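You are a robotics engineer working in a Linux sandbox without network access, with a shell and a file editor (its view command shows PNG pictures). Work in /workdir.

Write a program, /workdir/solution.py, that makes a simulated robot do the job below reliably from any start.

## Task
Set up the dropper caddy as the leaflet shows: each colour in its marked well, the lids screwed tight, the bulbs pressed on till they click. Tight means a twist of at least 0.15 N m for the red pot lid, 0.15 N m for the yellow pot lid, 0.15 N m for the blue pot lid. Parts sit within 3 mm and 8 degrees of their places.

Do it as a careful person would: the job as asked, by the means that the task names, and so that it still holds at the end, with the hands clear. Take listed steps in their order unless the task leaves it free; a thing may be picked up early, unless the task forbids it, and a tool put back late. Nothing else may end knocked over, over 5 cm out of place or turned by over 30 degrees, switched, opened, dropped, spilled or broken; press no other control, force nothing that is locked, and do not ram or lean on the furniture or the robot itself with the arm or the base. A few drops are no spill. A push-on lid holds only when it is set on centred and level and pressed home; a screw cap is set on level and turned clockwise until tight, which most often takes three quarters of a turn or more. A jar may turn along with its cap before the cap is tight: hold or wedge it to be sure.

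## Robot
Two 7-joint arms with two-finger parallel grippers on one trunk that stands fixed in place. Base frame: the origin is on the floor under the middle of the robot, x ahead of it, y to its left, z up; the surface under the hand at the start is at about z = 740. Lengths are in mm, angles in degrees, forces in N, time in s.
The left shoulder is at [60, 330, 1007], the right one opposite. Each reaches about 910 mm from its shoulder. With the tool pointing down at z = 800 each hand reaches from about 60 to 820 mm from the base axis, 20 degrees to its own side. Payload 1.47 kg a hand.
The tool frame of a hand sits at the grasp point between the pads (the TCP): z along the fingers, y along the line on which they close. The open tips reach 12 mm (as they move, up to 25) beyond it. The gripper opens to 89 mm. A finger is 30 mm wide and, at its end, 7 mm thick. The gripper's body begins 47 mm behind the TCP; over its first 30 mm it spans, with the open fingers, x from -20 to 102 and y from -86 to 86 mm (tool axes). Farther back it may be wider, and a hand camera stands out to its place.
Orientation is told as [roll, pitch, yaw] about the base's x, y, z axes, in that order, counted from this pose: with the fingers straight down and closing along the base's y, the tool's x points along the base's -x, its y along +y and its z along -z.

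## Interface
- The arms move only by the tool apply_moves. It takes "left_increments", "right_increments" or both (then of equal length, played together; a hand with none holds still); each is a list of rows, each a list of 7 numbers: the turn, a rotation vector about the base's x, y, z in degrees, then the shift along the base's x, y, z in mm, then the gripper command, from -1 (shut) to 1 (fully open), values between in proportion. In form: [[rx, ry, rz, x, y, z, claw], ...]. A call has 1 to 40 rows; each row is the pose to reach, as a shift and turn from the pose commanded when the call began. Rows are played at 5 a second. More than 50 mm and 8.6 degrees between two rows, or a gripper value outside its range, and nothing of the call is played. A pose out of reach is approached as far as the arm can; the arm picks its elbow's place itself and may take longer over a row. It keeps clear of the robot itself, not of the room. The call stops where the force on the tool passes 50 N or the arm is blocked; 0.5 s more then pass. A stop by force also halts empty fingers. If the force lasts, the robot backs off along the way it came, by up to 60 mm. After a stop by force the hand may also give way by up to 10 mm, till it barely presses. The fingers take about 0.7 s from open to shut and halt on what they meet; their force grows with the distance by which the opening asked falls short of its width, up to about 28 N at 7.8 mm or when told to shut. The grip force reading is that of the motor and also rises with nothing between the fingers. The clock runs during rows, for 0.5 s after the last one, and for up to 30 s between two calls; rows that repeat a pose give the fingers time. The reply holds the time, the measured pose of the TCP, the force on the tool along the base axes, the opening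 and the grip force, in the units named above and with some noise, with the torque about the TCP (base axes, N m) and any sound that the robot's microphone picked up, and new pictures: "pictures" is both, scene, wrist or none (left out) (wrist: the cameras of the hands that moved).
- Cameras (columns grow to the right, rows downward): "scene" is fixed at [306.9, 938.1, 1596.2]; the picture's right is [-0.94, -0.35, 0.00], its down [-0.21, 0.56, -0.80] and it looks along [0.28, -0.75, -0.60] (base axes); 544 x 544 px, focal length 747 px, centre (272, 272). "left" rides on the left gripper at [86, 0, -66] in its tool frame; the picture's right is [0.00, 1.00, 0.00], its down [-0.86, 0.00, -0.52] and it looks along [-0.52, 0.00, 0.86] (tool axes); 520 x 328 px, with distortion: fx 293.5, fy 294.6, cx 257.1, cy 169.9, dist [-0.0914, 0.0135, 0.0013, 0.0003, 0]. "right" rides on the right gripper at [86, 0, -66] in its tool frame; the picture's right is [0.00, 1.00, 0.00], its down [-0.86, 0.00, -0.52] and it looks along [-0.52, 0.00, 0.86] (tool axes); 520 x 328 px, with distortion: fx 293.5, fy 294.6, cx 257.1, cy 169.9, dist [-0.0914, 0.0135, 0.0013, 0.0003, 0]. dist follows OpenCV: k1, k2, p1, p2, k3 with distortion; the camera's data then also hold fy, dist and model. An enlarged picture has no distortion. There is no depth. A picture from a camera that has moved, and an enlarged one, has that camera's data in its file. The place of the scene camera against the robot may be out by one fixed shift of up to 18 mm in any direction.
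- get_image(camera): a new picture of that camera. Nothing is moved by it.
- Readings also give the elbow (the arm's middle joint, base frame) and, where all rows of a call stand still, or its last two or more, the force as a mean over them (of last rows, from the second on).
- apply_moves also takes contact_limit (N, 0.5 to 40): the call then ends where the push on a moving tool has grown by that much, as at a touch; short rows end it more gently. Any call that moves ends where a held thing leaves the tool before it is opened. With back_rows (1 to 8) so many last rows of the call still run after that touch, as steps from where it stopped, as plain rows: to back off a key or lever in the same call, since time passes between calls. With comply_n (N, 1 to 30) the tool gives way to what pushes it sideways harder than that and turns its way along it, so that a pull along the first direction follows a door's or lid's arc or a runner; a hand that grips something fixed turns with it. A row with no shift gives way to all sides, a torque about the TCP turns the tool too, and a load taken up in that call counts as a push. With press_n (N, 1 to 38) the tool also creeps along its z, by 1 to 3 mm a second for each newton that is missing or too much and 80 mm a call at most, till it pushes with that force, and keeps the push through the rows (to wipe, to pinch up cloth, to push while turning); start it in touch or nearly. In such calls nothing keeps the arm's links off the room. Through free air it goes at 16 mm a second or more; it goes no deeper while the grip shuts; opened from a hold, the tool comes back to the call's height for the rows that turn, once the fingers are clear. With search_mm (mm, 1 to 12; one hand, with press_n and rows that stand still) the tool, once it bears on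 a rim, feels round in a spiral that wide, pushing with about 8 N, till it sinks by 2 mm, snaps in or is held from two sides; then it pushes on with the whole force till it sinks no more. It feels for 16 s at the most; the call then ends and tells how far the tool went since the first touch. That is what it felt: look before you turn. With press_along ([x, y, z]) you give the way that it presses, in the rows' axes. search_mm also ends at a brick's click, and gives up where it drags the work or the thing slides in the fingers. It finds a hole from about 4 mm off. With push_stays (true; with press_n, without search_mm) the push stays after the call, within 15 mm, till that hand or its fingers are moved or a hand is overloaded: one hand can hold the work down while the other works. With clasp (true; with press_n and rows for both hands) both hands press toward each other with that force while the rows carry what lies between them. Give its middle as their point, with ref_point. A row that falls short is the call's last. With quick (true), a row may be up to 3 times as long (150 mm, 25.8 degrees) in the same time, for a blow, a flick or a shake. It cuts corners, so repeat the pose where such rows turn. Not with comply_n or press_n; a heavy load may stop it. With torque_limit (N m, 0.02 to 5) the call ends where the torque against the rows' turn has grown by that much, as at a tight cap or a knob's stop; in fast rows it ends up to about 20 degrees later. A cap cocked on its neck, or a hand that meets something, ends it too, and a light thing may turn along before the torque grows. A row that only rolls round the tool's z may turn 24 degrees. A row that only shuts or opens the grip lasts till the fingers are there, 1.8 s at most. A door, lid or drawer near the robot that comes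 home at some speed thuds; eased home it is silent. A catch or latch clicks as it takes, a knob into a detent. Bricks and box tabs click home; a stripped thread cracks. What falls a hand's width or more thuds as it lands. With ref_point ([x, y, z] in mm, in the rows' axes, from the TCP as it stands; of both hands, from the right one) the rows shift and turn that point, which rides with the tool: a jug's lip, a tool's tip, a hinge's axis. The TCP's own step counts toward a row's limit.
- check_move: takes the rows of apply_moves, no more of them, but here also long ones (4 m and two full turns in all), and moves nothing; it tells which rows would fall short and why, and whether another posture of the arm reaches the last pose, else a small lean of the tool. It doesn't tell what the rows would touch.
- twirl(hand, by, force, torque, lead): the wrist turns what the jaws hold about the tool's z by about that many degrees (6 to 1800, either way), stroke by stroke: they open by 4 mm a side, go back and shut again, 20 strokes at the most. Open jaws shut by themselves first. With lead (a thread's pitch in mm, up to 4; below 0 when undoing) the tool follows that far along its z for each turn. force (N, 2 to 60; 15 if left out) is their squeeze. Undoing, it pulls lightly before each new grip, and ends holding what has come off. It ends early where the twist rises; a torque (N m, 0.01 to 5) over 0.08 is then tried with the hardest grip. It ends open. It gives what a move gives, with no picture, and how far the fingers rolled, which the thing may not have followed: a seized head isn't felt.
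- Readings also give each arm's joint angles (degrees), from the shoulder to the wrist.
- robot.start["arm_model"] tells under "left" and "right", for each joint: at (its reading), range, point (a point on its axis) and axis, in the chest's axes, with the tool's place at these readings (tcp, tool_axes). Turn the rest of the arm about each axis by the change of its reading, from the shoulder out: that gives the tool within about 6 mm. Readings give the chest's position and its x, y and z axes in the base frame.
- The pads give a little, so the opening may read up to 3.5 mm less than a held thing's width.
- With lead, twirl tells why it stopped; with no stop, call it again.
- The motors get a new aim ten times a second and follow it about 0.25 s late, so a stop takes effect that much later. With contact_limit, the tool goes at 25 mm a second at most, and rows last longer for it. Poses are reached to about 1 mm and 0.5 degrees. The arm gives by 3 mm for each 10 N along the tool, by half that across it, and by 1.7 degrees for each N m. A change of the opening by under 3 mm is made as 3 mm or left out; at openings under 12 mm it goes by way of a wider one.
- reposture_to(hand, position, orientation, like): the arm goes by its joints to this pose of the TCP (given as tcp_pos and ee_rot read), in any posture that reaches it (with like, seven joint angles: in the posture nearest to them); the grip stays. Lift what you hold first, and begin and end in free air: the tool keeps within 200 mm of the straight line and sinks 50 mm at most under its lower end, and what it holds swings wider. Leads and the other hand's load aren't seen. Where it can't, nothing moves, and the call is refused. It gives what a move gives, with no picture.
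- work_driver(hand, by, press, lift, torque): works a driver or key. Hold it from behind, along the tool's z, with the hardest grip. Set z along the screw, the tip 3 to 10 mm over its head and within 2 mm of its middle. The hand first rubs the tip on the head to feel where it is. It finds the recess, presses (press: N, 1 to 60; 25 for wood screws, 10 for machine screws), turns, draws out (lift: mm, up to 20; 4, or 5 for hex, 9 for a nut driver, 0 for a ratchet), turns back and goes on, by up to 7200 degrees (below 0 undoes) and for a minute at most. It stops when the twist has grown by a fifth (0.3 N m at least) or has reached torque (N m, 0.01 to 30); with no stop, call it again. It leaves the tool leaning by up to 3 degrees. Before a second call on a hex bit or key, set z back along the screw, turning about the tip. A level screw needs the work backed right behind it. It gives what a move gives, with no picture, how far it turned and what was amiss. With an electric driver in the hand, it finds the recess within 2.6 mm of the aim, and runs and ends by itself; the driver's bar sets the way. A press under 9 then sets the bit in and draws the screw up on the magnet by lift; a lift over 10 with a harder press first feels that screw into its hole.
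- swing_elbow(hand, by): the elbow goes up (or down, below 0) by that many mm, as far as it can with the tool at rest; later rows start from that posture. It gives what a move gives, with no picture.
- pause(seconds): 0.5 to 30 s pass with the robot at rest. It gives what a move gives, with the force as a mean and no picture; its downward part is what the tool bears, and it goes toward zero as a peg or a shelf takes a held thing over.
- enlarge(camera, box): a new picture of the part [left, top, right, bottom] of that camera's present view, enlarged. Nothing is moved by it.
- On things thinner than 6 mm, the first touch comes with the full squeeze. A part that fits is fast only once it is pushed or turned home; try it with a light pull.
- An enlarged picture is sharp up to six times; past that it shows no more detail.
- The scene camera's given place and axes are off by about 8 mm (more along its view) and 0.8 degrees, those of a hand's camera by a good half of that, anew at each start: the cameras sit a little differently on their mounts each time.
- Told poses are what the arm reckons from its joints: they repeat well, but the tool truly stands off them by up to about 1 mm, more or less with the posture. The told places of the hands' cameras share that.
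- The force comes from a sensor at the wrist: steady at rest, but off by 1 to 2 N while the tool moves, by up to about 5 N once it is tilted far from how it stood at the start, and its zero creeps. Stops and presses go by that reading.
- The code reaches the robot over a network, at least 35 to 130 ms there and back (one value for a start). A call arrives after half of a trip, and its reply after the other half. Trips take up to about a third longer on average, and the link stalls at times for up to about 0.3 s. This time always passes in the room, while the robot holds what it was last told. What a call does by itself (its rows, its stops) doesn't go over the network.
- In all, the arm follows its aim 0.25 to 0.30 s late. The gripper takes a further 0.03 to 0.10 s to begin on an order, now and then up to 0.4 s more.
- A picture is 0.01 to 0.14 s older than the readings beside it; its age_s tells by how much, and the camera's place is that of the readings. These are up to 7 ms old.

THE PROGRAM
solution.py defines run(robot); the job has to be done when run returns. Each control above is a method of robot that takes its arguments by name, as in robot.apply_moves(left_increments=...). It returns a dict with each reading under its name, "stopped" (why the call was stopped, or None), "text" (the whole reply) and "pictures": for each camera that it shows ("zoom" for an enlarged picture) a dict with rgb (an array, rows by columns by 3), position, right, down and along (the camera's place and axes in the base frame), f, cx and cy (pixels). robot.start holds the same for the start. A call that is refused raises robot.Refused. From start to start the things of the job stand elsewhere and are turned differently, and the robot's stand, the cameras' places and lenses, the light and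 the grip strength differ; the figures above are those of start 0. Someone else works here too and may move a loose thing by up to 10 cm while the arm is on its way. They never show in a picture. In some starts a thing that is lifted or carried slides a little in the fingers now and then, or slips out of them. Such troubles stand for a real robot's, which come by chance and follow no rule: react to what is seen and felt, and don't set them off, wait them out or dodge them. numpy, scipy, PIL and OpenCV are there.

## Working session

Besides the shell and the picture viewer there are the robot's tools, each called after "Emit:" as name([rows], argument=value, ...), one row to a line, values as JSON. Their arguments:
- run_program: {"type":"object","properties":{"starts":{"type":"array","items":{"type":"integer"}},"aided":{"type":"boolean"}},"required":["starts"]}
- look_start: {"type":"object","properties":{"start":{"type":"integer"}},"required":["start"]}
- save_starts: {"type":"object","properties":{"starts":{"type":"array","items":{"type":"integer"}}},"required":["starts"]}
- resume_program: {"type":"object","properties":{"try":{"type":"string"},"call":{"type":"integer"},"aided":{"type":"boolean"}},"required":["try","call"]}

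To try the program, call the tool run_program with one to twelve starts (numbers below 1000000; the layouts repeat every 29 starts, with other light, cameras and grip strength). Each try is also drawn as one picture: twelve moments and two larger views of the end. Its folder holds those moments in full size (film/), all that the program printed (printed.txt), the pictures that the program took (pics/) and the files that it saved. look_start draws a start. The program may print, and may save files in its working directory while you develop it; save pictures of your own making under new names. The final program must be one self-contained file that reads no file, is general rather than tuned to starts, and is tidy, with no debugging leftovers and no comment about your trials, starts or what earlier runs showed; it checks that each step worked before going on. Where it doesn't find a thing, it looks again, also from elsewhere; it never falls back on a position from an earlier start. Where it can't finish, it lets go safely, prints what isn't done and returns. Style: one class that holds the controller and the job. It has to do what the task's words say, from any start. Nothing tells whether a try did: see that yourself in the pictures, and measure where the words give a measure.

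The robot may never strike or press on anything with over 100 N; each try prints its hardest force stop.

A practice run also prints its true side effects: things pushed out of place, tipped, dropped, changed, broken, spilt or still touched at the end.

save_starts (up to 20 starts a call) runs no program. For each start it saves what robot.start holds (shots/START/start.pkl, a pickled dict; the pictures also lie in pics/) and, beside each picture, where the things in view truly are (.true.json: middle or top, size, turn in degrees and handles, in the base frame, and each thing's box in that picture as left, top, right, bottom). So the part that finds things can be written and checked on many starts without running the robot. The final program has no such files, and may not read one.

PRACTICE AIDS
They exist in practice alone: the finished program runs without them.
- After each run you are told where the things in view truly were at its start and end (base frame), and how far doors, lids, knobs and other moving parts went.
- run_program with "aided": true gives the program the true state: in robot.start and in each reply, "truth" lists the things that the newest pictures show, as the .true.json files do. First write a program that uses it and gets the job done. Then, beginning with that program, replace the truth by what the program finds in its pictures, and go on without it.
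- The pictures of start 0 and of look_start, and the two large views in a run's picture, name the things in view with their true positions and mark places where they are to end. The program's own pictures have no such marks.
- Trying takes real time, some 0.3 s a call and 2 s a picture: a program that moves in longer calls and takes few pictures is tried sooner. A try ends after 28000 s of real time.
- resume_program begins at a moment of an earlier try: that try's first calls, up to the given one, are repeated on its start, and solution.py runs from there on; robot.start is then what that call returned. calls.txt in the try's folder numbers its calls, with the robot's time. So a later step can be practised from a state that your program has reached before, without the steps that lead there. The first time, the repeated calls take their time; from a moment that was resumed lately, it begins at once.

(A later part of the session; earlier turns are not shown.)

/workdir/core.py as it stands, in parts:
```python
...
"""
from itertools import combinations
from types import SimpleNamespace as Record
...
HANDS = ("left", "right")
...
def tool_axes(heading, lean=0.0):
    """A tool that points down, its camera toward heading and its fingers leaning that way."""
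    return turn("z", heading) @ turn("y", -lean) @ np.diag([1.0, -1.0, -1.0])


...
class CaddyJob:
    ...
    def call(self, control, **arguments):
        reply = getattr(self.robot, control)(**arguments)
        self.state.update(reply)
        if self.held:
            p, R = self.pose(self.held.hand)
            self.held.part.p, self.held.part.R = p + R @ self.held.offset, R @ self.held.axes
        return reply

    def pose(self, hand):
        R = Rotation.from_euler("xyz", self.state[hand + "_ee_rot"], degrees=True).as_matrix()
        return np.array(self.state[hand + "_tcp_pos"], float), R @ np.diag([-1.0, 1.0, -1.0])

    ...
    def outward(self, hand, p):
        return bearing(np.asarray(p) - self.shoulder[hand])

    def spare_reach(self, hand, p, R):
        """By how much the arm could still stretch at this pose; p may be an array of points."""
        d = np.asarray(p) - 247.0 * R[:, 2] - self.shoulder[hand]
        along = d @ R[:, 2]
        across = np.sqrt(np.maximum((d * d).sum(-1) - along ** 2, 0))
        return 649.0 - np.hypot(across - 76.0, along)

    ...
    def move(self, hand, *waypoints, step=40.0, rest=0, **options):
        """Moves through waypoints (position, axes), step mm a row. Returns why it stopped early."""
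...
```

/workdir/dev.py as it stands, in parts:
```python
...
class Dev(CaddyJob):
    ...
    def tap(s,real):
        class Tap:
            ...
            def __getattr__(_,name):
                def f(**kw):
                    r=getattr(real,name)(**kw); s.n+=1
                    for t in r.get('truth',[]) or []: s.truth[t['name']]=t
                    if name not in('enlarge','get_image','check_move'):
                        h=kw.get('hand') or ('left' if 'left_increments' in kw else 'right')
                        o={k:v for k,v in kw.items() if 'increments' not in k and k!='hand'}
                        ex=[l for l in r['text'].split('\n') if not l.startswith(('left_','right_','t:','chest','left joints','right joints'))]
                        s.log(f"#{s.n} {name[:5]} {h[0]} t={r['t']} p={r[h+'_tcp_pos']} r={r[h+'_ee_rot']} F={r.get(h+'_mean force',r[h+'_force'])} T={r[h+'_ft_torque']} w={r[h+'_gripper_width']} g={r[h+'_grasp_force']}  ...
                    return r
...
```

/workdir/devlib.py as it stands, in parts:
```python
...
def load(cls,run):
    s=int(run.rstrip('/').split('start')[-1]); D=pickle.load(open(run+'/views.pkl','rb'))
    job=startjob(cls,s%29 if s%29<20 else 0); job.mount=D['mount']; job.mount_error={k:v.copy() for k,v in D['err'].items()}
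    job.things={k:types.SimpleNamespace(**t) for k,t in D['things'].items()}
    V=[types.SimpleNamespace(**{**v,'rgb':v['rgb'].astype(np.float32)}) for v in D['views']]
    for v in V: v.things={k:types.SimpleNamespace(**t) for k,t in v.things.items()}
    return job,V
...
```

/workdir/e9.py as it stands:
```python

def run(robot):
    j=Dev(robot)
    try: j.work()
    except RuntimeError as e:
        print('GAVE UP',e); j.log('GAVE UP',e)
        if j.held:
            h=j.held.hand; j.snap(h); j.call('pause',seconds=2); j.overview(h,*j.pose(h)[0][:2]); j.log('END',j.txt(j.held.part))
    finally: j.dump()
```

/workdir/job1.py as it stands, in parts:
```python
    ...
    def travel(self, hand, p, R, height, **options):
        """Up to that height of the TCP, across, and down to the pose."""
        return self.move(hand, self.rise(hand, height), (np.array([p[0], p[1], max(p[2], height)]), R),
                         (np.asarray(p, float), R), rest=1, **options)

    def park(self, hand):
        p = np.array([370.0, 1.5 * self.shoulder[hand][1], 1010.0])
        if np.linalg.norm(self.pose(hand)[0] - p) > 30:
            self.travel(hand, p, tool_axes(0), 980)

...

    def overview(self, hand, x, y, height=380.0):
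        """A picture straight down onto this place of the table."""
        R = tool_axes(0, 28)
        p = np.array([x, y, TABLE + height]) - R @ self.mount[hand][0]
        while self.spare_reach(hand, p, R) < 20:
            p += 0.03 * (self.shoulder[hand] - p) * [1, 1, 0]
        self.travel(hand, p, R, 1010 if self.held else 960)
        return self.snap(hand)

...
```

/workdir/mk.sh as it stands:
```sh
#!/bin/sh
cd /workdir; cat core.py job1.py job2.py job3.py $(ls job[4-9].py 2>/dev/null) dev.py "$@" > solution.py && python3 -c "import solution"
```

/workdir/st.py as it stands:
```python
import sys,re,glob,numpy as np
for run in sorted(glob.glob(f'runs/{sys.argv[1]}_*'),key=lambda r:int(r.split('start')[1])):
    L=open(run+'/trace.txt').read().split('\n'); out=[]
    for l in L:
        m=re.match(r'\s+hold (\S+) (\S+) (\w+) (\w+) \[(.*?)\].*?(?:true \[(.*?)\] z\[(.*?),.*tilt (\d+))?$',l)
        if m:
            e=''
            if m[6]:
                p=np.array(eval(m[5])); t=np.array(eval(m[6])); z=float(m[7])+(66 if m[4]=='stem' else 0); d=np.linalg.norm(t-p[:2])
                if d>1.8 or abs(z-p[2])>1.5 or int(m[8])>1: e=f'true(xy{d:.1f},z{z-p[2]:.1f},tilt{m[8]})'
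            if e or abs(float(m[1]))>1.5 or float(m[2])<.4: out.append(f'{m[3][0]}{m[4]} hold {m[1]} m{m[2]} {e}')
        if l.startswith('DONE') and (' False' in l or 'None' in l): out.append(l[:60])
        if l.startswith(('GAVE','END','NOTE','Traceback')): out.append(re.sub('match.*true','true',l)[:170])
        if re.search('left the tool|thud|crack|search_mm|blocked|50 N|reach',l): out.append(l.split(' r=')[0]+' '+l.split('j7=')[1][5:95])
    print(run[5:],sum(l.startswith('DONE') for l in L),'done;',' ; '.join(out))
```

```bash
cd /workdir && python3 - <<'E'
import pickle,numpy as np
for st in (0,5):
  s=pickle.load(open(f'/workdir/shots/{st}/start.pkl','rb'))
  for h in ('left','right'):
    m=s['arm_model'][h]
    print(st,h,m['at'],s[h+'_elbow'],s[h+'_tcp_pos'])
    if st==0:
      for p,a in zip(m['point'],m['axis']): print('   ',np.round(p,1),np.round(a,3))
E
ls runs/016_start5; head -c 600 runs/016_start5/printed.txt
```

```text
0 left [39.28, -16.5, -14.52, 118.78, -4.16, 77.17, -153.74] [42.0, 361.9, 1302.1] [427.4, 178.0, 1055.2]
    [ 60. 330.   0.] [ 0.  0. -1.]
    [ 60. 330.   0.] [0.633 0.774 0.   ]
    [ -4.4 382.7 280.9] [ 0.22  -0.18  -0.959]
    [ 41.7 362.  295.4] [ 0.427  0.902 -0.071]
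    [359.  211.8 295.1] [-0.875  0.432  0.221]
    [359.  211.8 295.1] [ 0.442  0.897 -0.   ]
    [427.3 178.  198.2] [-0.001  0.001  1.   ]
0 right [98.34, -42.25, -56.42, 109.23, -34.29, 96.16, -134.01] [129.0, -497.1, 1243.0] [444.5, -232.6, 1097.1]
    [  60. -330.    0.] [0. 0. 1.]
    [  60. -330.    0.] [-0.989 -0.145  0.   ]
    [  88.6 -524.9  216.9] [ 0.098 -0.665  0.74 ]
    [ 128.7 -497.3  236.4] [-0.637  0.53   0.56 ]
    [ 391.8 -287.5  336.8] [0.69  0.716 0.107]
    [ 391.8 -287.5  336.8] [-0.72   0.694  0.   ]
    [ 444.5 -232.8  239.8] [-0.  0. -1.]
5 left [57.4, -10.01, -27.3, 112.81, -4.7, 76.18, -148.41] [77.9, 347.1, 1304.1] [444.7, 128.9, 1049.8]
5 right [107.21, -36.72, -86.37, 106.77, -37.47, 78.69, -149.69] [161.0, -479.1, 1244.0] [551.4, -306.2, 990.6]
calls.txt
ck_bulb.pkl
ck_lid.pkl
ck_pot.pkl
ck_stem.pkl
film
film.png
pics
printed.txt
solution.py
trace.txt
views.pkl
checkpoint pot 35
checkpoint lid 78
checkpoint stem 180
checkpoint bulb 223
```

```bash
cd /workdir && sed -i "s/j7={r\[h+'_joint angles'\]\[6\]}/j={[round(a) for a in r[h+'_joint angles']]}/" dev.py && sed -i "s/l.split('j7=')\[1\]\[5:95\]/l.split(' j=')[1][:130]/" st.py && cat > e11.py <<'E'

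def run(robot):
    j=Dev(robot)
    def tour(h):
        sg=1 if h=='right' else -1
        for p in [(520,-300*sg,960),(660,-100*sg,960),(642,-20*sg,960),(560,90*sg,960),(500,-200*sg,960),(600,60*sg,950),(370,-495*sg,1010),(450,-100*sg,1000),(642,-20*sg,960)]:
            p=np.array(p,float); R=tool_axes(j.outward(h,p)); j.move(h,(p,R),rest=1)
            print(h,p,round(j.spare_reach(h,p,R)),np.round(j.pose(h)[0]-p),[round(a) for a in j.state[h+'_joint angles']],np.round(j.state[h+'_elbow']))
    j.park('left'); tour('right'); j.park('right')
    print([round(a) for a in j.state['right_joint angles']],[round(a) for a in j.state['left_joint angles']])
    t=j.state['t']
    r=j.call('reposture_to',hand='right',position=[500,-350,1010],orientation=[0,0,180],like=[0,10,0,100,0,80,0]); print(r['text'][-400:],r['t']-t)
    print([round(a) for a in j.state['right_joint angles']])
    tour('right'); j.park('right'); tour('left')
E
./mk.sh e11.py
```

```text
(no output)
```

Emit:
run_program(starts=[5])

```text
start 5: the program ran to its end; ended at 83 s after 31 calls; force stops 0; side effects: none; picture: runs/017_start5/film.png
truly, at the start (base frame, mm): dropper caddy base middle [655.0, -62.0, 756.0], turned 29.0 degrees; red dye pot middle [599.0, 247.0, 779.0], turned -84.0 degrees; red dropper stem middle [635.0, -383.0, 796.0], turned -95.0 degrees; yellow dye pot middle [689.0, 250.0, 779.0], turned -94.0 degrees; yellow dropper stem middle [641.0, -321.0, 796.0], turned -95.0 degrees; blue dye pot middle [509.0, 243.0, 779.0], turned -85.0 degrees; blue dropper stem middle [647.0, -259.0, 796.0], turned -95.0 degrees; red pot lid middle [692.0, 162.0, 756.0], turned -88.0 degrees; red dropper bulb middle [466.0, -304.0, 769.0], turned -95.0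 degrees; yellow pot lid middle [513.0, 155.0, 756.0], turned -88.0 degrees; yellow dropper bulb middle [535.0, -266.0, 769.0], turned -95.0 degrees; blue pot lid middle [603.0, 159.0, 756.0], turned -88.0 degrees; blue dropper bulb middle [526.0, -355.0, 769.0], turned -95.0 degrees; dropper tray middle [556.0, -313.0, 777.0], turned -95.0 degrees; yellow dough bead middle [568.0, -513.0, 762.0], turned -82.0 degrees; green dough bead middle [642.0, -515.0, 762.0], turned -176.0 degrees
truly, at the end (base frame, mm): dropper caddy base middle [655.0, -62.0, 756.0], turned 29.0 degrees; red dye pot middle [599.0, 247.0, 779.0], turned -84.0 degrees; red dropper stem middle [635.0, -383.0, 796.0], turned -95.0 degrees; yellow dye pot middle [689.0, 250.0, 779.0], turned -94.0 degrees; yellow dropper stem middle [641.0, -321.0, 796.0], turned -95.0 degrees; blue dye pot middle [509.0, 243.0, 779.0], turned -85.0 degrees; blue dropper stem middle [647.0, -259.0, 796.0], turned -95.0 degrees; red pot lid middle [692.0, 162.0, 756.0], turned -88.0 degrees; red dropper bulb middle [466.0, -304.0, 769.0], turned -95.0 degrees; yellow pot lid middle [513.0, 155.0, 756.0], turned -88.0 degrees; yellow dropper bulb middle [535.0, -266.0, 769.0], turned -95.0 degrees; blue pot lid middle [603.0, 159.0, 756.0], turned -88.0 degrees; blue dropper bulb middle [526.0, -355.0, 769.0], turned -95.0 degrees; pot tray middle [601.0, 204.0, 750.0], turned -88.0 degrees; dropper caddy leaflet middle [929.0, -51.0, 873.0], turned -87.0 degrees; green dough bead middle [642.0, -515.0, 762.0], turned -176.0 degrees
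 -336. 1301.]
right [600.  60. 950.] 29 [0. 0. 0.] [57, 50, -43, 55, 32, 85, -13] [ 227. -140. 1164.]
right [ 370. -495. 1010.] 277 [-0. -1.  0.] [44, -49, -53, 131, -37, 85, 35] [ -56. -498. 1224.]
right [ 450. -100. 1000.] 202 [0. 0. 0.] [95, -9, -61, 116, -9, 69, 7] [ 107. -349. 1300.]
right [642. -20. 960.] 32 [ 0.  0. -0.] [52, 50, -48, 58, 35, 86, -15] [ 241. -159. 1170.]
[45, -50, -53, 131, -38, 86, 7] [4, -28, -26, 133, -12, 72, -16]
288.2]
right_tcp_pos: [500.2, -350.1, 1009.5]
right_ee_rot: [0.1, 0.0, -179.9]
right_force: [-0.3, -0.5, -0.2]
right_ft_torque: [0.06, -0.04, 0.0]
right_gripper_width: 88.9
right_grasp_force: 0.1
right_joint angles: [-3.3, -7.0, 0.7, 117.6, 0.0, 69.4, -2.7]
right_elbow: [76.8, -329.9, 1304.0]
chest position: [0.0, -0.0, 1007.1]
chest axes: [[1.0, 0.0001, 0.0], [-0.0001, 1.0, 0.0], [0.0, 0.0, 1.0]] 1.8999999999999986
[-3, -7, 1, 118, 0, 69, -3]
right [ 520. -300.  960.] 215 [ 0.  0. -0.] [0, -1, 4, 119, 0, 62, 0] [ 108. -327. 1301.]
right [ 660. -100.  960.] 48 [ 0.  1. -0.] [14, 36, 11, 68, -7, 76, 4] [ 267. -269. 1212.]
right [642. -20. 960.] 32 [ 0.  1. -0.] [21, 42, 13, 59, -9, 80, 4] [ 275. -235. 1190.]
right [560.  90. 960.] 38 [ 0.  0. -0.] [30, 40, 16, 62, -11, 79, 5] [ 249. -202. 1198.]
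right [ 500. -200.  960.] 217 [-0. -0.  0.] [9, -2, 8, 120, 0, 62, 0] [ 102. -316. 1301.]
right [600.  60. 950.] 29 [ 0.  0. -0.] [28, 44, 15, 57, -10, 80, 4] [ 266. -206. 1182.]
right [ 370. -495. 1010.] 277 [-0. -0.  0.] [-11, -26, -14, 134, -6, 71, 6] [ -22. -327. 1293.]
right [ 450. -100. 1000.] 202 [ 0.  1. -0.] [16, -4, 14, 116, 1, 68, -1] [  85. -310. 1303.]
right [642. -20. 960.] 32 [0. 0. 0.] [21, 42, 12, 59, -8, 80, 4] [ 273. -235. 1192.]
left [520. 300. 960.] 215 [ 0.  0. -0.] [16, -1, -12, 120, 0, 62, 0] [ 107.  328. 1301.]
left [660. 100. 960.] 48 [-0. -0. -0.] [25, 36, -6, 67, 3, 76, -2] [ 258.  245. 1212.]
left [642.  20. 960.] 32 [-0. -1.  1.] [30, 41, -3, 60, 2, 79, -1] [ 261.  217. 1195.]
left [560. -90. 960.] 38 [-0.  0.  0.] [39, 40, 1, 62, 0, 79, 0] [ 235.  186. 1200.]
left [500. 200. 960.] 217 [-0.  1. -0.] [25, -2, -8, 120, 0, 62, 0] [ 102.  319. 1301.]
left [600. -60. 950.] 29 [ 0.  0. -2.] [36, 43, -1, 58, 0, 79, 0] [ 252.  189. 1185.]
left [ 370.  495. 1010.] 277 [-0.  0.  1.] [5, -28, -28, 133, -13, 73, 12] [ -36.  364. 1287.]
left [ 450.  100. 1000.] 202 [-0.  1.  0.] [34, -4, -3, 116, 0, 68, 0] [  86.  316. 1303.]
left [642.  20. 960.] 32 [-0. -1.  1.] [32, 42, -7, 59, 4, 80, -2] [ 261.  212. 1192.]
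```

```bash
cd /workdir && python3 - <<'E'
s=open('job1.py').read()
old=s[s.index("    def park(self, hand):"):s.index("    def overview(")]
new='''    def wound_up(self, hand):
        """How far the upper arm's two roll joints have drifted from the middle of their range."""
        angles = self.state[hand + "_joint angles"]
        return max(abs(angles[0]), abs(angles[2]))

    def park(self, hand):
        """Takes the hand aside, and there unwinds its arm."""
        p = np.array([370.0, 1.5 * self.shoulder[hand][1], 1010.0])
        if np.linalg.norm(self.pose(hand)[0] - p) > 30:
            self.travel(hand, p, tool_axes(0), 980)
        if self.wound_up(hand) > 50:
            with suppress(self.robot.Refused):
                self.call("reposture_to", hand=hand, position=p.tolist(), orientation=[0, 0, 180],
                          like=[-11, -26, -14, 134, -6, 71, 6])

    def take_over(self, hand):
        """Gets the other hand out of the way."""
        self.park(HANDS[1 - HANDS.index(hand)])
        if self.wound_up(hand) > 130:
            self.park(hand)

'''
open('job1.py','w').write(s.replace(old,new))
s=open('core.py').read()
s=s.replace("from itertools import combinations","from contextlib import suppress\nfrom itertools import combinations")
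open('core.py','w').write(s)
E
./mk.sh e9.py
```

```text
(no output)
```

Emit:
run_program(starts=[0,12,13,14,15,16,17,18,19,31,35,36], aided=true)

```text
start 0: the program ran to its end; ended at 540 s after 284 calls; force stops 0; side effects: none; picture: runs/018_start0/film.png
truly, at the start (base frame, mm): dropper caddy base middle [711.0, -8.0, 756.0], turned -8.0 degrees; red dye pot middle [613.0, 311.0, 779.0], turned -71.0 degrees; red dropper stem middle [761.0, -300.0, 796.0], turned -90.0 degrees; yellow dye pot middle [700.0, 335.0, 779.0], turned -81.0 degrees; yellow dropper stem middle [761.0, -238.0, 796.0], turned -90.0 degrees; blue dye pot middle [526.0, 288.0, 779.0], turned -72.0 degrees; blue dropper stem middle [761.0, -176.0, 796.0], turned -90.0 degrees; red pot lid middle [723.0, 249.0, 756.0], turned -75.0 degrees; red dropper bulb middle [585.0, -238.0, 769.0], turned -90.0 degrees; yellow pot lid middle [549.0, 203.0, 756.0], turned -75.0 degrees; yellow dropper bulb middle [650.0, -193.0, 769.0], turned -90.0 degrees; blue pot lid middle [636.0, 226.0, 756.0], turned -75.0 degrees; blue dropper bulb middle [650.0, -283.0, 769.0], turned -90.0 degrees; pot tray middle [624.0, 270.0, 750.0], turned -75.0 degrees; yellow dough bead middle [619.0, -413.0, 762.0], turned -82.0 degrees; dropper tray middle [675.0, -238.0, 777.0], turned -90.0 degrees
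truly, at the end (base frame, mm): dropper caddy base middle [562.0, -10.0, 756.0], turned -10.0 degrees; red dye pot middle [480.0, 15.0, 786.0], turned -99.0 degrees; red dropper stem middle [481.0, 15.0, 809.0], turned -53.0 degrees; yellow dye pot middle [564.0, 0.0, 786.0], turned -100.0 degrees; yellow dropper stem middle [565.0, 1.0, 809.0], turned -64.0 degrees; blue dye pot middle [648.0, -14.0, 786.0], turned -100.0 degrees; blue dropper stem middle [648.0, -14.0, 809.0], turned -73.0 degrees; red pot lid middle [480.0, 15.0, 818.0], turned -6.0 degrees; red dropper bulb middle [481.0, 15.0, 867.0], turned -61.0 degrees; yellow pot lid middle [564.0, 0.0, 818.0], turned 82.0 degrees; yellow dropper bulb middle [565.0, 1.0, 867.0], turned -69.0 degrees; blue pot lid middle [648.0, -14.0, 818.0], turned 87.0 degrees; blue dropper bulb middle [648.0, -14.0, 867.0], turned -67.0 degrees; blue dough bead middle [614.0, -496.0, 762.0], turned -129.0 degrees; yellow dough bead middle [619.0, -413.0, 762.0], turned -82.0 degrees; blue dough bead middle [693.0, -498.0, 762.0], turned 12.0 degrees
checkpoint pot 31
checkpoint lid 76
checkpoint stem 186
checkpoint bulb 229

start 12: the program ran to its end; ended at 516 s after 276 calls; force stops 0; side effects: none; picture: runs/018_start12/film.png
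truly, at the start (base frame, mm): dropper caddy base middle [583.0, 120.0, 756.0], turned -145.0 degrees; red dye pot middle [553.0, 443.0, 779.0], turned -86.0 degrees; red dropper stem middle [712.0, -186.0, 796.0], turned -90.0 degrees; yellow dye pot middle [643.0, 444.0, 779.0], turned -96.0 degrees; yellow dropper stem middle [712.0, -124.0, 796.0], turned -90.0 degrees; blue dye pot middle [463.0, 443.0, 779.0], turned -87.0 degrees; blue dropper stem middle [712.0, -62.0, 796.0], turned -90.0 degrees; red pot lid middle [643.0, 356.0, 756.0], turned -90.0 degrees; red dropper bulb middle [536.0, -124.0, 769.0], turned -90.0 degrees; yellow pot lid middle [463.0, 355.0, 756.0], turned -90.0 degrees; yellow dropper bulb middle [601.0, -79.0, 769.0], turned -90.0 degrees; blue pot lid middle [553.0, 355.0, 756.0], turned -90.0 degrees; blue dropper bulb middle [601.0, -169.0, 769.0], turned -90.0 degrees; pot tray middle [553.0, 400.0, 750.0], turned -90.0 degrees; yellow dough bead middle [519.0, -313.0, 762.0], turned -82.0 degrees; dropper tray middle [626.0, -124.0, 777.0], turned -90.0 degrees
truly, at the end (base frame, mm): dropper caddy base middle [485.0, 81.0, 756.0], turned -145.0 degrees; red dye pot middle [561.0, 122.0, 786.0], turned -145.0 degrees; red dropper stem middle [562.0, 122.0, 809.0], turned -1.0 degrees; yellow dye pot middle [491.0, 73.0, 786.0], turned -55.0 degrees; yellow dropper stem middle [491.0, 74.0, 809.0], turned -96.0 degrees; blue dye pot middle [421.0, 24.0, 786.0], turned -55.0 degrees; blue dropper stem middle [421.0, 25.0, 809.0], turned -101.0 degrees; red pot lid middle [561.0, 122.0, 818.0], turned 65.0 degrees; red dropper bulb middle [562.0, 122.0, 867.0], turned -78.0 degrees; yellow pot lid middle [491.0, 73.0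, 818.0], turned 60.0 degrees; yellow dropper bulb middle [491.0, 74.0, 867.0], turned -72.0 degrees; blue pot lid middle [421.0, 24.0, 818.0], turned 52.0 degrees; blue dropper bulb middle [421.0, 25.0, 867.0], turned -60.0 degrees; pot tray middle [553.0, 400.0, 750.0], turned -90.0 degrees; yellow dough bead middle [519.0, -313.0, 762.0], turned -82.0 degrees; blue dough bead middle [593.0, -398.0, 762.0], turned 12.0 degrees
checkpoint pot 37
checkpoint lid 79
checkpoint stem 179
checkpoint bulb 222

start 13: the program ran to its end; ended at 534 s after 279 calls; force stops 0; side effects: none; picture: runs/018_start13/film.png
truly, at the start (base frame, mm): dropper caddy base middle [586.0, 175.0, 756.0], turned -3.0 degrees; red dye pot middle [669.0, 432.0, 779.0], turned -88.0 degrees; red dropper stem middle [753.0, -178.0, 796.0], turned -85.0 degrees; yellow dye pot middle [759.0, 428.0, 779.0], turned -98.0 degrees; yellow dropper stem middle [748.0, -117.0, 796.0], turned -85.0 degrees; blue dye pot middle [579.0, 435.0, 779.0], turned -89.0 degrees; blue dropper stem middle [742.0, -55.0, 796.0], turned -85.0 degrees; red pot lid middle [755.0, 340.0, 756.0], turned -92.0 degrees; red dropper bulb middle [572.0, -133.0, 769.0], turned -85.0 degrees; yellow pot lid middle [575.0, 347.0, 756.0], turned -92.0 degrees; yellow dropper bulb middle [633.0, -82.0, 769.0], turned -85.0 degrees; blue pot lid middle [665.0, 344.0, 756.0], turned -92.0 degrees; blue dropper bulb middle [641.0, -172.0, 769.0], turned -85.0 degrees; blue dough bead middle [564.0, -396.0, 762.0], turned -129.0 degrees; counting frame base middle [633.0, -630.0, 758.0], turned -90.0 degrees; blue dough bead middle [643.0, -398.0, 762.0], turned 12.0 degrees
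truly, at the end (base frame, mm): dropper caddy base middle [496.0, 97.0, 756.0], turned -5.0 degrees; red dye pot middle [413.0, 114.0, 786.0], turned -95.0 degrees; red dropper stem middle [413.0, 115.0, 809.0], turned -45.0 degrees; yellow dye pot middle [497.0, 107.0, 786.0], turned -95.0 degrees; yellow dropper stem middle [497.0, 108.0, 809.0], turned -56.0 degrees; blue dye pot middle [582.0, 100.0, 786.0], turned -95.0 degrees; blue dropper stem middle [582.0, 100.0, 809.0], turned -68.0 degrees; red pot lid middle [413.0, 114.0, 818.0], turned 13.0 degrees; red dropper bulb middle [413.0, 115.0, 867.0], turned -53.0 degrees; yellow pot lid middle [497.0, 107.0, 818.0], turned 57.0 degrees; yellow dropper bulb middle [497.0, 108.0, 867.0], turned -62.0 degrees; blue pot lid middle [582.0, 100.0, 818.0], turned 61.0 degrees; blue dropper bulb middle [582.0, 100.0, 867.0], turned -62.0 degrees; green dough bead middle [642.0, -315.0, 762.0], turned -176.0 degrees; pot tray middle [667.0, 389.0, 750.0], turned -92.0 degrees; bead tray middle [678.0, -355.0, 750.0], turned -90.0 degrees
checkpoint pot 34
checkpoint lid 80
checkpoint stem 182
checkpoint bulb 225

start 14: the program ran to its end; ended at 520 s after 278 calls; force stops 0; side effects: none; picture: runs/018_start14/film.png
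truly, at the start (base frame, mm): dropper caddy base middle [669.0, 15.0, 756.0], turned -6.0 degrees; red dye pot middle [664.0, 259.0, 779.0], turned -80.0 degrees; red dropper stem middle [740.0, -335.0, 796.0], turned -102.0 degrees; yellow dye pot middle [753.0, 268.0, 779.0], turned -90.0 degrees; yellow dropper stem middle [752.0, -274.0, 796.0], turned -102.0 degrees; blue dye pot middle [574.0, 249.0, 779.0], turned -81.0 degrees; blue dropper stem middle [765.0, -213.0, 796.0], turned -102.0 degrees; red pot lid middle [763.0, 181.0, 756.0], turned -84.0 degrees; red dropper bulb middle [580.0, -238.0, 769.0], turned -102.0 degrees; yellow pot lid middle [584.0, 161.0, 756.0], turned -84.0 degrees; yellow dropper bulb middle [653.0, -207.0, 769.0], turned -102.0 degrees; blue pot lid middle [673.0, 171.0, 756.0], turned -84.0 degrees; blue dropper bulb middle [635.0, -296.0, 769.0], turned -102.0 degrees; dropper tray middle [668.0, -257.0, 777.0], turned -102.0 degrees
truly, at the end (base frame, mm): dropper caddy base middle [569.0, -5.0, 756.0], turned -7.0 degrees; red dye pot middle [486.0, 16.0, 786.0], turned -97.0 degrees; red dropper stem middle [486.0, 16.0, 809.0], turned -62.0 degrees; yellow dye pot middle [570.0, 6.0, 786.0], turned -97.0 degrees; yellow dropper stem middle [571.0, 6.0, 809.0], turned -72.0 degrees; blue dye pot middle [655.0, -4.0, 786.0], turned -97.0 degrees; blue dropper stem middle [655.0, -4.0, 809.0], turned -83.0 degrees; red pot lid middle [486.0, 16.0, 818.0], turned 75.0 degrees; red dropper bulb middle [486.0, 16.0, 867.0], turned -72.0 degrees; yellow pot lid middle [570.0, 6.0, 818.0], turned 86.0 degrees; yellow dropper bulb middle [571.0, 6.0, 867.0], turned -80.0 degrees; blue pot lid middle [655.0, -4.0,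 818.0], turned 82.0 degrees; blue dropper bulb middle [655.0, -4.0, 867.0], turned -73.0 degrees; blue dough bead middle [615.0, -546.0, 762.0], turned -129.0 degrees; yellow dough bead middle [619.0, -463.0, 762.0], turned -82.0 degrees; green dough bead middle [692.0, -465.0, 762.0], turned -176.0 degrees
checkpoint pot 31
checkpoint lid 77
checkpoint stem 181
checkpoint bulb 224

start 15: the program ran to its end; ended at 518 s after 273 calls; force stops 0; side effects: none; picture: runs/018_start15/film.png
truly, at the start (base frame, mm): dropper caddy base middle [624.0, 109.0, 756.0], turned 35.0 degrees; red dye pot middle [615.0, 417.0, 779.0], turned -87.0 degrees; red dropper stem middle [760.0, -211.0, 796.0], turned -88.0 degrees; yellow dye pot middle [705.0, 416.0, 779.0], turned -97.0 degrees; yellow dropper stem middle [758.0, -149.0, 796.0], turned -88.0 degrees; blue dye pot middle [525.0, 418.0, 779.0], turned -88.0 degrees; blue dropper stem middle [756.0, -87.0, 796.0], turned -88.0 degrees; red pot lid middle [704.0, 328.0, 756.0], turned -91.0 degrees; red dropper bulb middle [582.0, -155.0, 769.0], turned -88.0 degrees; yellow pot lid middle [524.0, 330.0, 756.0], turned -91.0 degrees; yellow dropper bulb middle [645.0, -107.0, 769.0], turned -88.0 degrees; blue pot lid middle [614.0, 329.0, 756.0], turned -91.0 degrees; blue dropper bulb middle [648.0, -197.0, 769.0], turned -88.0 degrees; pot tray middle [615.0, 374.0, 750.0], turned -91.0 degrees; blue dough bead middle [564.0, -446.0, 762.0], turned -129.0 degrees; yellow dough bead middle [568.0, -363.0, 762.0], turned -82.0 degrees
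truly, at the end (base frame, mm): dropper caddy base middle [513.0, 50.0, 756.0], turned 35.0 degrees; red dye pot middle [438.0, 9.0, 786.0], turned -145.0 degrees; red dropper stem middle [438.0, 9.0, 809.0], turned -57.0 degrees; yellow dye pot middle [508.0, 58.0, 786.0], turned -55.0 degrees; yellow dropper stem middle [509.0, 58.0, 809.0], turned -62.0 degrees; blue dye pot middle [577.0, 107.0, 786.0], turned -55.0 degrees; blue dropper stem middle [578.0, 107.0, 809.0], turned -66.0 degrees; red pot lid middle [438.0, 9.0, 818.0], turned 7.0 degrees; red dropper bulb middle [438.0, 9.0, 867.0], turned -65.0 degrees; yellow pot lid middle [508.0, 58.0, 818.0], turned 109.0 degrees; yellow dropper bulb middle [509.0, 58.0, 867.0], turned -68.0 degrees; blue pot lid middle [577.0, 107.0, 818.0], turned 71.0 degrees; blue dropper bulb middle [578.0, 107.0, 867.0], turned -61.0 degrees; pot tray middle [615.0, 374.0, 750.0], turned -91.0 degrees; green dough bead middle [642.0, -365.0, 762.0], turned -176.0 degrees; bead tray middle [678.0, -405.0, 750.0], turned -90.0 degrees
checkpoint pot 32
checkpoint lid 76
checkpoint stem 177
checkpoint bulb 220

start 16: the program ran to its end; ended at 514 s after 275 calls; force stops 0; side effects: none; picture: runs/018_start16/film.png
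truly, at the start (base frame, mm): dropper caddy base middle [447.0, 150.0, 756.0], turned -130.0 degrees; red dye pot middle [568.0, 473.0, 779.0], turned -86.0 degrees; red dropper stem middle [705.0, -170.0, 796.0], turned -90.0 degrees; yellow dye pot middle [658.0, 473.0, 779.0], turned -96.0 degrees; yellow dropper stem middle [705.0, -108.0, 796.0], turned -90.0 degrees; blue dye pot middle [478.0, 472.0, 779.0], turned -87.0 degrees; blue dropper stem middle [704.0, -46.0, 796.0], turned -90.0 degrees; red pot lid middle [658.0, 385.0, 756.0], turned -90.0 degrees; red dropper bulb middle [529.0, -109.0, 769.0], turned -90.0 degrees; yellow pot lid middle [478.0, 384.0, 756.0], turned -90.0 degrees; yellow dropper bulb middle [594.0, -63.0, 769.0], turned -90.0 degrees; blue pot lid middle [568.0, 385.0, 756.0], turned -90.0 degrees; blue dropper bulb middle [594.0, -153.0, 769.0], turned -90.0 degrees; pot tray middle [568.0, 430.0, 750.0], turned -90.0 degrees; dropper tray middle [619.0, -108.0, 777.0], turned -90.0 degrees; yellow dough bead middle [519.0, -313.0, 762.0], turned -82.0 degrees
truly, at the end (base frame, mm): dropper caddy base middle [446.0, 152.0, 756.0], turned -134.0 degrees; red dye pot middle [512.0, 206.0, 786.0], turned -134.0 degrees; red dropper stem middle [513.0, 207.0, 809.0], turned -83.0 degrees; yellow dye pot middle [453.0, 145.0, 786.0], turned -44.0 degrees; yellow dropper stem middle [453.0, 145.0, 809.0], turned -73.0 degrees; blue dye pot middle [394.0, 84.0, 786.0], turned -44.0 degrees; blue dropper stem middle [395.0, 84.0, 809.0], turned -77.0 degrees; red pot lid middle [512.0, 206.0, 818.0], turned -95.0 degrees; red dropper bulb middle [513.0, 207.0, 867.0], turned -65.0 degrees; yellow pot lid middle [453.0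, 145.0, 818.0], turned 55.0 degrees; yellow dropper bulb middle [453.0, 145.0, 867.0], turned -66.0 degrees; blue pot lid middle [394.0, 84.0, 818.0], turned 48.0 degrees; blue dropper bulb middle [395.0, 84.0, 867.0], turned -56.0 degrees; blue dough bead middle [514.0, -396.0, 762.0], turned -129.0 degrees; pot tray middle [568.0, 430.0, 750.0], turned -90.0 degrees; yellow dough bead middle [519.0, -313.0, 762.0], turned -82.0 degrees
checkpoint pot 24
checkpoint lid 66
checkpoint stem 180
checkpoint bulb 223

start 17: the program ran to its end; ended at 522 s after 285 calls; force stops 0; side effects: none; picture: runs/018_start17/film.png
truly, at the start (base frame, mm): dropper caddy base middle [689.0, 108.0, 756.0], turned 159.0 degrees; red dye pot middle [672.0, 388.0, 779.0], turned -85.0 degrees; red dropper stem middle [709.0, -220.0, 796.0], turned -93.0 degrees; yellow dye pot middle [762.0, 389.0, 779.0], turned -95.0 degrees; yellow dropper stem middle [713.0, -158.0, 796.0], turned -93.0 degrees; blue dye pot middle [582.0, 387.0, 779.0], turned -86.0 degrees; blue dropper stem middle [716.0, -96.0, 796.0], turned -93.0 degrees; red pot lid middle [763.0, 301.0, 756.0], turned -89.0 degrees; red dropper bulb middle [537.0, -148.0, 769.0], turned -93.0 degrees; yellow pot lid middle [583.0, 299.0, 756.0], turned -89.0 degrees; yellow dropper bulb middle [605.0, -106.0, 769.0], turned -93.0 degrees; blue pot lid middle [673.0, 300.0, 756.0], turned -89.0 degrees; blue dropper bulb middle [599.0, -196.0, 769.0], turned -93.0 degrees; dropper tray middle [627.0, -153.0, 777.0], turned -93.0 degrees; pot tray middle [673.0, 345.0, 750.0], turned -89.0 degrees; yellow dough bead middle [569.0, -363.0, 762.0], turned -82.0 degrees
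truly, at the end (base frame, mm): dropper caddy base middle [559.0, 68.0, 756.0], turned 160.0 degrees; red dye pot middle [636.0, 30.0, 786.0], turned -110.0 degrees; red dropper stem middle [637.0, 30.0, 809.0], turned -72.0 degrees; yellow dye pot middle [557.0, 59.0, 786.0], turned -110.0 degrees; yellow dropper stem middle [557.0, 60.0, 809.0], turned -68.0 degrees; blue dye pot middle [477.0, 88.0, 786.0], turned -110.0 degrees; blue dropper stem middle [477.0, 89.0, 809.0], turned -67.0 degrees; red pot lid middle [636.0, 30.0, 818.0], turned 66.0 degrees; red dropper bulb middle [637.0, 30.0, 867.0], turned -82.0 degrees; yellow pot lid middle [557.0, 59.0, 818.0], turned 68.0 degrees; yellow dropper bulb middle [557.0, 60.0, 867.0], turned -78.0 degrees; blue pot lid middle [477.0, 88.0, 818.0], turned 69.0 degrees; blue dropper bulb middle [477.0, 89.0, 867.0], turned -62.0 degrees; bead tray middle [678.0, -405.0, 750.0], turned -90.0 degrees; pot tray middle [673.0, 345.0, 750.0], turned -89.0 degrees
checkpoint pot 31
checkpoint lid 76
checkpoint stem 188
checkpoint bulb 231

start 18: the program ran to its end; ended at 521 s after 277 calls; force stops 0; side effects: none; picture: runs/018_start18/film.png
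truly, at the start (base frame, mm): dropper caddy base middle [623.0, -14.0, 756.0], turned -100.0 degrees; red dye pot middle [524.0, 306.0, 779.0], turned -83.0 degrees; red dropper stem middle [714.0, -337.0, 796.0], turned -90.0 degrees; yellow dye pot middle [614.0, 311.0, 779.0], turned -93.0 degrees; yellow dropper stem middle [714.0, -275.0, 796.0], turned -90.0 degrees; blue dye pot middle [434.0, 302.0, 779.0], turned -84.0 degrees; blue dropper stem middle [714.0, -213.0, 796.0], turned -90.0 degrees; red pot lid middle [618.0, 223.0, 756.0], turned -87.0 degrees; red dropper bulb middle [538.0, -275.0, 769.0], turned -90.0 degrees; yellow pot lid middle [438.0, 214.0, 756.0], turned -87.0 degrees; yellow dropper bulb middle [603.0, -230.0, 769.0], turned -90.0 degrees; blue pot lid middle [528.0, 218.0, 756.0], turned -87.0 degrees; blue dropper bulb middle [603.0, -320.0, 769.0], turned -90.0 degrees; pot tray middle [526.0, 263.0, 750.0], turned -87.0 degrees; dropper tray middle [628.0, -275.0, 777.0], turned -90.0 degrees; yellow dough bead middle [519.0, -463.0, 762.0], turned -82.0 degrees
truly, at the end (base frame, mm): dropper caddy base middle [570.0, -3.0, 756.0], turned -102.0 degrees; red dye pot middle [598.0, 78.0, 786.0], turned -102.0 degrees; red dropper stem middle [598.0, 79.0, 809.0], turned -52.0 degrees; yellow dye pot middle [581.0, -5.0, 786.0], turned 168.0 degrees; yellow dropper stem middle [581.0, -4.0, 809.0], turned -63.0 degrees; blue dye pot middle [563.0, -88.0, 786.0], turned 168.0 degrees; blue dropper stem middle [563.0, -88.0, 809.0], turned -59.0 degrees; red pot lid middle [598.0, 78.0, 818.0], turned 92.0 degrees; red dropper bulb middle [598.0, 79.0, 867.0], turned -62.0 degrees; yellow pot lid middle [581.0, -5.0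, 818.0], turned 77.0 degrees; yellow dropper bulb middle [581.0, -4.0, 867.0], turned -69.0 degrees; blue pot lid middle [563.0, -88.0, 818.0], turned 71.0 degrees; blue dropper bulb middle [563.0, -88.0, 867.0], turned -65.0 degrees; yellow dough bead middle [519.0, -463.0, 762.0], turned -82.0 degrees; blue dough bead middle [515.0, -546.0, 762.0], turned -129.0 degrees; green dough bead middle [592.0, -465.0, 762.0], turned -176.0 degrees
checkpoint pot 31
checkpoint lid 75
checkpoint stem 180
checkpoint bulb 223

start 19: the program ran to its end; ended at 504 s after 262 calls; force stops 0; side effects: none; picture: runs/018_start19/film.png
truly, at the start (base frame, mm): dropper caddy base middle [549.0, 18.0, 756.0], turned 167.0 degrees; red dye pot middle [599.0, 300.0, 779.0], turned -91.0 degrees; red dropper stem middle [652.0, -311.0, 796.0], turned -97.0 degrees; yellow dye pot middle [689.0, 292.0, 779.0], turned -101.0 degrees; yellow dropper stem middle [660.0, -249.0, 796.0], turned -97.0 degrees; blue dye pot middle [510.0, 307.0, 779.0], turned -92.0 degrees; blue dropper stem middle [667.0, -187.0, 796.0], turned -97.0 degrees; red pot lid middle [682.0, 205.0, 756.0], turned -95.0 degrees; red dropper bulb middle [485.0, -228.0, 769.0], turned -97.0 degrees; yellow pot lid middle [502.0, 220.0, 756.0], turned -95.0 degrees; yellow dropper bulb middle [555.0, -191.0, 769.0], turned -97.0 degrees; blue pot lid middle [592.0, 212.0, 756.0], turned -95.0 degrees; blue dropper bulb middle [544.0, -280.0, 769.0], turned -97.0 degrees; blue dough bead middle [515.0, -546.0, 762.0], turned -129.0 degrees; counting frame base middle [583.0, -780.0, 758.0], turned -90.0 degrees; pot tray middle [596.0, 257.0, 750.0], turned -95.0 degrees
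truly, at the end (base frame, mm): dropper caddy base middle [550.0, 18.0, 756.0], turned 167.0 degrees; red dye pot middle [632.0, -10.0, 786.0], turned -103.0 degrees; red dropper stem middle [632.0, -9.0, 809.0], turned -69.0 degrees; yellow dye pot middle [549.0, 9.0, 786.0], turned -103.0 degrees; yellow dropper stem middle [549.0, 9.0, 809.0], turned -69.0 degrees; blue dye pot middle [466.0, 27.0, 786.0], turned -103.0 degrees; blue dropper stem middle [467.0, 27.0, 809.0], turned -69.0 degrees; red pot lid middle [632.0, -10.0, 818.0], turned 104.0 degrees; red dropper bulb middle [632.0, -10.0, 867.0], turned -81.0 degrees; yellow pot lid middle [549.0, 9.0, 818.0], turned 66.0 degrees; yellow dropper bulb middle [549.0, 9.0, 867.0], turned -78.0 degrees; blue pot lid middle [466.0, 27.0, 818.0], turned 66.0 degrees; blue dropper bulb middle [467.0, 27.0, 867.0], turned -60.0 degrees; bead tray middle [628.0, -505.0, 750.0], turned -90.0 degrees; red dough bead middle [665.0, -461.0, 762.0], turned 90.0 degrees; pot tray middle [596.0, 257.0, 750.0], turned -95.0 degrees
checkpoint pot 18
checkpoint lid 61
checkpoint stem 167
checkpoint bulb 210

start 31: the program ran to its end; ended at 502 s after 274 calls; force stops 0; side effects: none; picture: runs/018_start31/film.png
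truly, at the start (base frame, mm): dropper caddy base middle [608.0, 89.0, 756.0], turned 176.0 degrees; red dye pot middle [553.0, 344.0, 779.0], turned -101.0 degrees; red dropper stem middle [665.0, -239.0, 796.0], turned -88.0 degrees; yellow dye pot middle [639.0, 321.0, 779.0], turned -111.0 degrees; yellow dropper stem middle [663.0, -177.0, 796.0], turned -88.0 degrees; blue dye pot middle [466.0, 368.0, 779.0], turned -102.0 degrees; blue dropper stem middle [661.0, -115.0, 796.0], turned -88.0 degrees; red pot lid middle [616.0, 236.0, 756.0], turned -105.0 degrees; red dropper bulb middle [487.0, -183.0, 769.0], turned -88.0 degrees; yellow pot lid middle [443.0, 283.0, 756.0], turned -105.0 degrees; yellow dropper bulb middle [551.0, -135.0, 769.0], turned -88.0 degrees; blue pot lid middle [530.0, 259.0, 756.0], turned -105.0 degrees; blue dropper bulb middle [554.0, -225.0, 769.0], turned -88.0 degrees; dropper tray middle [577.0, -180.0, 777.0], turned -88.0 degrees; pot tray middle [541.0, 303.0, 750.0], turned -105.0 degrees; yellow dough bead middle [519.0, -363.0, 762.0], turned -82.0 degrees
truly, at the end (base frame, mm): dropper caddy base middle [538.0, 60.0, 756.0], turned 177.0 degrees; red dye pot middle [623.0, 46.0, 786.0], turned -93.0 degrees; red dropper stem middle [623.0, 46.0, 809.0], turned -62.0 degrees; yellow dye pot middle [538.0, 51.0, 786.0], turned -93.0 degrees; yellow dropper stem middle [538.0, 51.0, 809.0], turned -61.0 degrees; blue dye pot middle [453.0, 56.0, 786.0], turned -93.0 degrees; blue dropper stem middle [454.0, 56.0, 809.0], turned -64.0 degrees; red pot lid middle [623.0, 46.0, 818.0], turned 47.0 degrees; red dropper bulb middle [623.0, 46.0, 867.0], turned -71.0 degrees; yellow pot lid middle [538.0, 51.0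, 818.0], turned 51.0 degrees; yellow dropper bulb middle [538.0, 51.0, 867.0], turned -66.0 degrees; blue pot lid middle [453.0, 56.0, 818.0], turned 47.0 degrees; blue dropper bulb middle [454.0, 56.0, 867.0], turned -56.0 degrees; blue dough bead middle [514.0, -446.0, 762.0], turned -129.0 degrees; yellow dough bead middle [519.0, -363.0, 762.0], turned -82.0 degrees; blue dough bead middle [593.0, -448.0, 762.0], turned 12.0 degrees
checkpoint pot 31
checkpoint lid 73
checkpoint stem 176
checkpoint bulb 219

start 35: the program ran to its end; ended at 533 s after 294 calls; force stops 0; side effects: none; picture: runs/018_start35/film.png
truly, at the start (base frame, mm): dropper caddy base middle [627.0, -46.0, 756.0], turned 7.0 degrees; red dye pot middle [672.0, 297.0, 779.0], turned -93.0 degrees; red dropper stem middle [736.0, -342.0, 796.0], turned -92.0 degrees; yellow dye pot middle [761.0, 286.0, 779.0], turned -103.0 degrees; yellow dropper stem middle [738.0, -280.0, 796.0], turned -92.0 degrees; blue dye pot middle [583.0, 307.0, 779.0], turned -94.0 degrees; blue dropper stem middle [740.0, -218.0, 796.0], turned -92.0 degrees; red pot lid middle [751.0, 198.0, 756.0], turned -97.0 degrees; red dropper bulb middle [562.0, -274.0, 769.0], turned -92.0 degrees; yellow pot lid middle [572.0, 220.0, 756.0], turned -97.0 degrees; yellow dropper bulb middle [629.0, -231.0, 769.0], turned -92.0 degrees; blue pot lid middle [661.0, 209.0, 756.0], turned -97.0 degrees; blue dropper bulb middle [626.0, -321.0, 769.0], turned -92.0 degrees; pot tray middle [667.0, 254.0, 750.0], turned -97.0 degrees; dropper tray middle [652.0, -277.0, 777.0], turned -92.0 degrees; yellow dough bead middle [569.0, -463.0, 762.0], turned -82.0 degrees
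truly, at the end (base frame, mm): dropper caddy base middle [567.0, -36.0, 756.0], turned 5.0 degrees; red dye pot middle [482.0, -33.0, 786.0], turned -175.0 degrees; red dropper stem middle [483.0, -32.0, 809.0], turned -11.0 degrees; yellow dye pot middle [567.0, -25.0, 786.0], turned -85.0 degrees; yellow dropper stem middle [567.0, -25.0, 809.0], turned -65.0 degrees; blue dye pot middle [651.0, -18.0, 786.0], turned -85.0 degrees; blue dropper stem middle [652.0, -17.0, 809.0], turned -71.0 degrees; red pot lid middle [482.0, -33.0, 818.0], turned 52.0 degrees; red dropper bulb middle [483.0, -32.0, 867.0], turned -65.0 degrees; yellow pot lid middle [567.0, -25.0, 818.0], turned 58.0 degrees; yellow dropper bulb middle [567.0, -25.0, 867.0], turned -71.0 degrees; blue pot lid middle [651.0, -18.0, 818.0], turned 65.0 degrees; blue dropper bulb middle [652.0, -17.0, 867.0], turned -65.0 degrees; bead tray middle [678.0, -505.0, 750.0], turned -90.0 degrees
checkpoint pot 33
checkpoint lid 80
checkpoint stem 196
checkpoint bulb 239

start 36: the program ran to its end; ended at 496 s after 262 calls; force stops 0; side effects: none; picture: runs/018_start36/film.png
truly, at the start (base frame, mm): dropper caddy base middle [609.0, -23.0, 756.0], turned 43.0 degrees; red dye pot middle [656.0, 314.0, 779.0], turned -87.0 degrees; red dropper stem middle [764.0, -337.0, 796.0], turned -90.0 degrees; yellow dye pot middle [746.0, 312.0, 779.0], turned -97.0 degrees; yellow dropper stem middle [764.0, -275.0, 796.0], turned -90.0 degrees; blue dye pot middle [566.0, 315.0, 779.0], turned -88.0 degrees; blue dropper stem middle [764.0, -213.0, 796.0], turned -90.0 degrees; red pot lid middle [745.0, 224.0, 756.0], turned -91.0 degrees; red dropper bulb middle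 [588.0, -275.0, 769.0], turned -90.0 degrees; yellow pot lid middle [565.0, 227.0, 756.0], turned -91.0 degrees; yellow dropper bulb middle [653.0, -230.0, 769.0], turned -90.0 degrees; blue pot lid middle [655.0, 226.0, 756.0], turned -91.0 degrees; blue dropper bulb middle [653.0, -320.0, 769.0], turned -90.0 degrees; pot tray middle [655.0, 271.0, 750.0], turned -91.0 degrees; dropper tray middle [678.0, -275.0, 777.0], turned -90.0 degrees; yellow dough bead middle [569.0, -463.0, 762.0], turned -82.0 degrees
truly, at the end (base frame, mm): dropper caddy base middle [610.0, -23.0, 756.0], turned 43.0 degrees; red dye pot middle [541.0, -75.0, 786.0], turned -137.0 degrees; yellow dye pot middle [603.0, -16.0, 786.0], turned -47.0 degrees; yellow dropper stem middle [604.0, -16.0, 809.0], turned -75.0 degrees; blue dye pot middle [665.0, 42.0, 786.0], turned -47.0 degrees; blue dropper stem middle [666.0, 42.0, 809.0], turned -66.0 degrees; red pot lid middle [541.0, -75.0, 818.0], turned 109.0 degrees; red dropper bulb middle [541.0, -74.0, 867.0], turned -70.0 degrees; yellow pot lid middle [603.0, -16.0, 818.0], turned 79.0 degrees; yellow dropper bulb middle [604.0, -16.0, 867.0], turned -71.0 degrees; blue pot lid middle [665.0, 42.0, 818.0], turned 81.0 degrees; blue dropper bulb middle [666.0, 42.0, 867.0], turned -59.0 degrees; green dough bead middle [642.0, -465.0, 762.0], turned -176.0 degrees; bead tray middle [678.0, -505.0, 750.0], turned -90.0 degrees; red dough bead middle [715.0, -461.0, 762.0], turned 90.0 degrees; pot tray middle [655.0, 271.0, 750.0], turned -91.0 degrees
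checkpoint pot 18
checkpoint lid 67
checkpoint stem 165
checkpoint bulb 208
```

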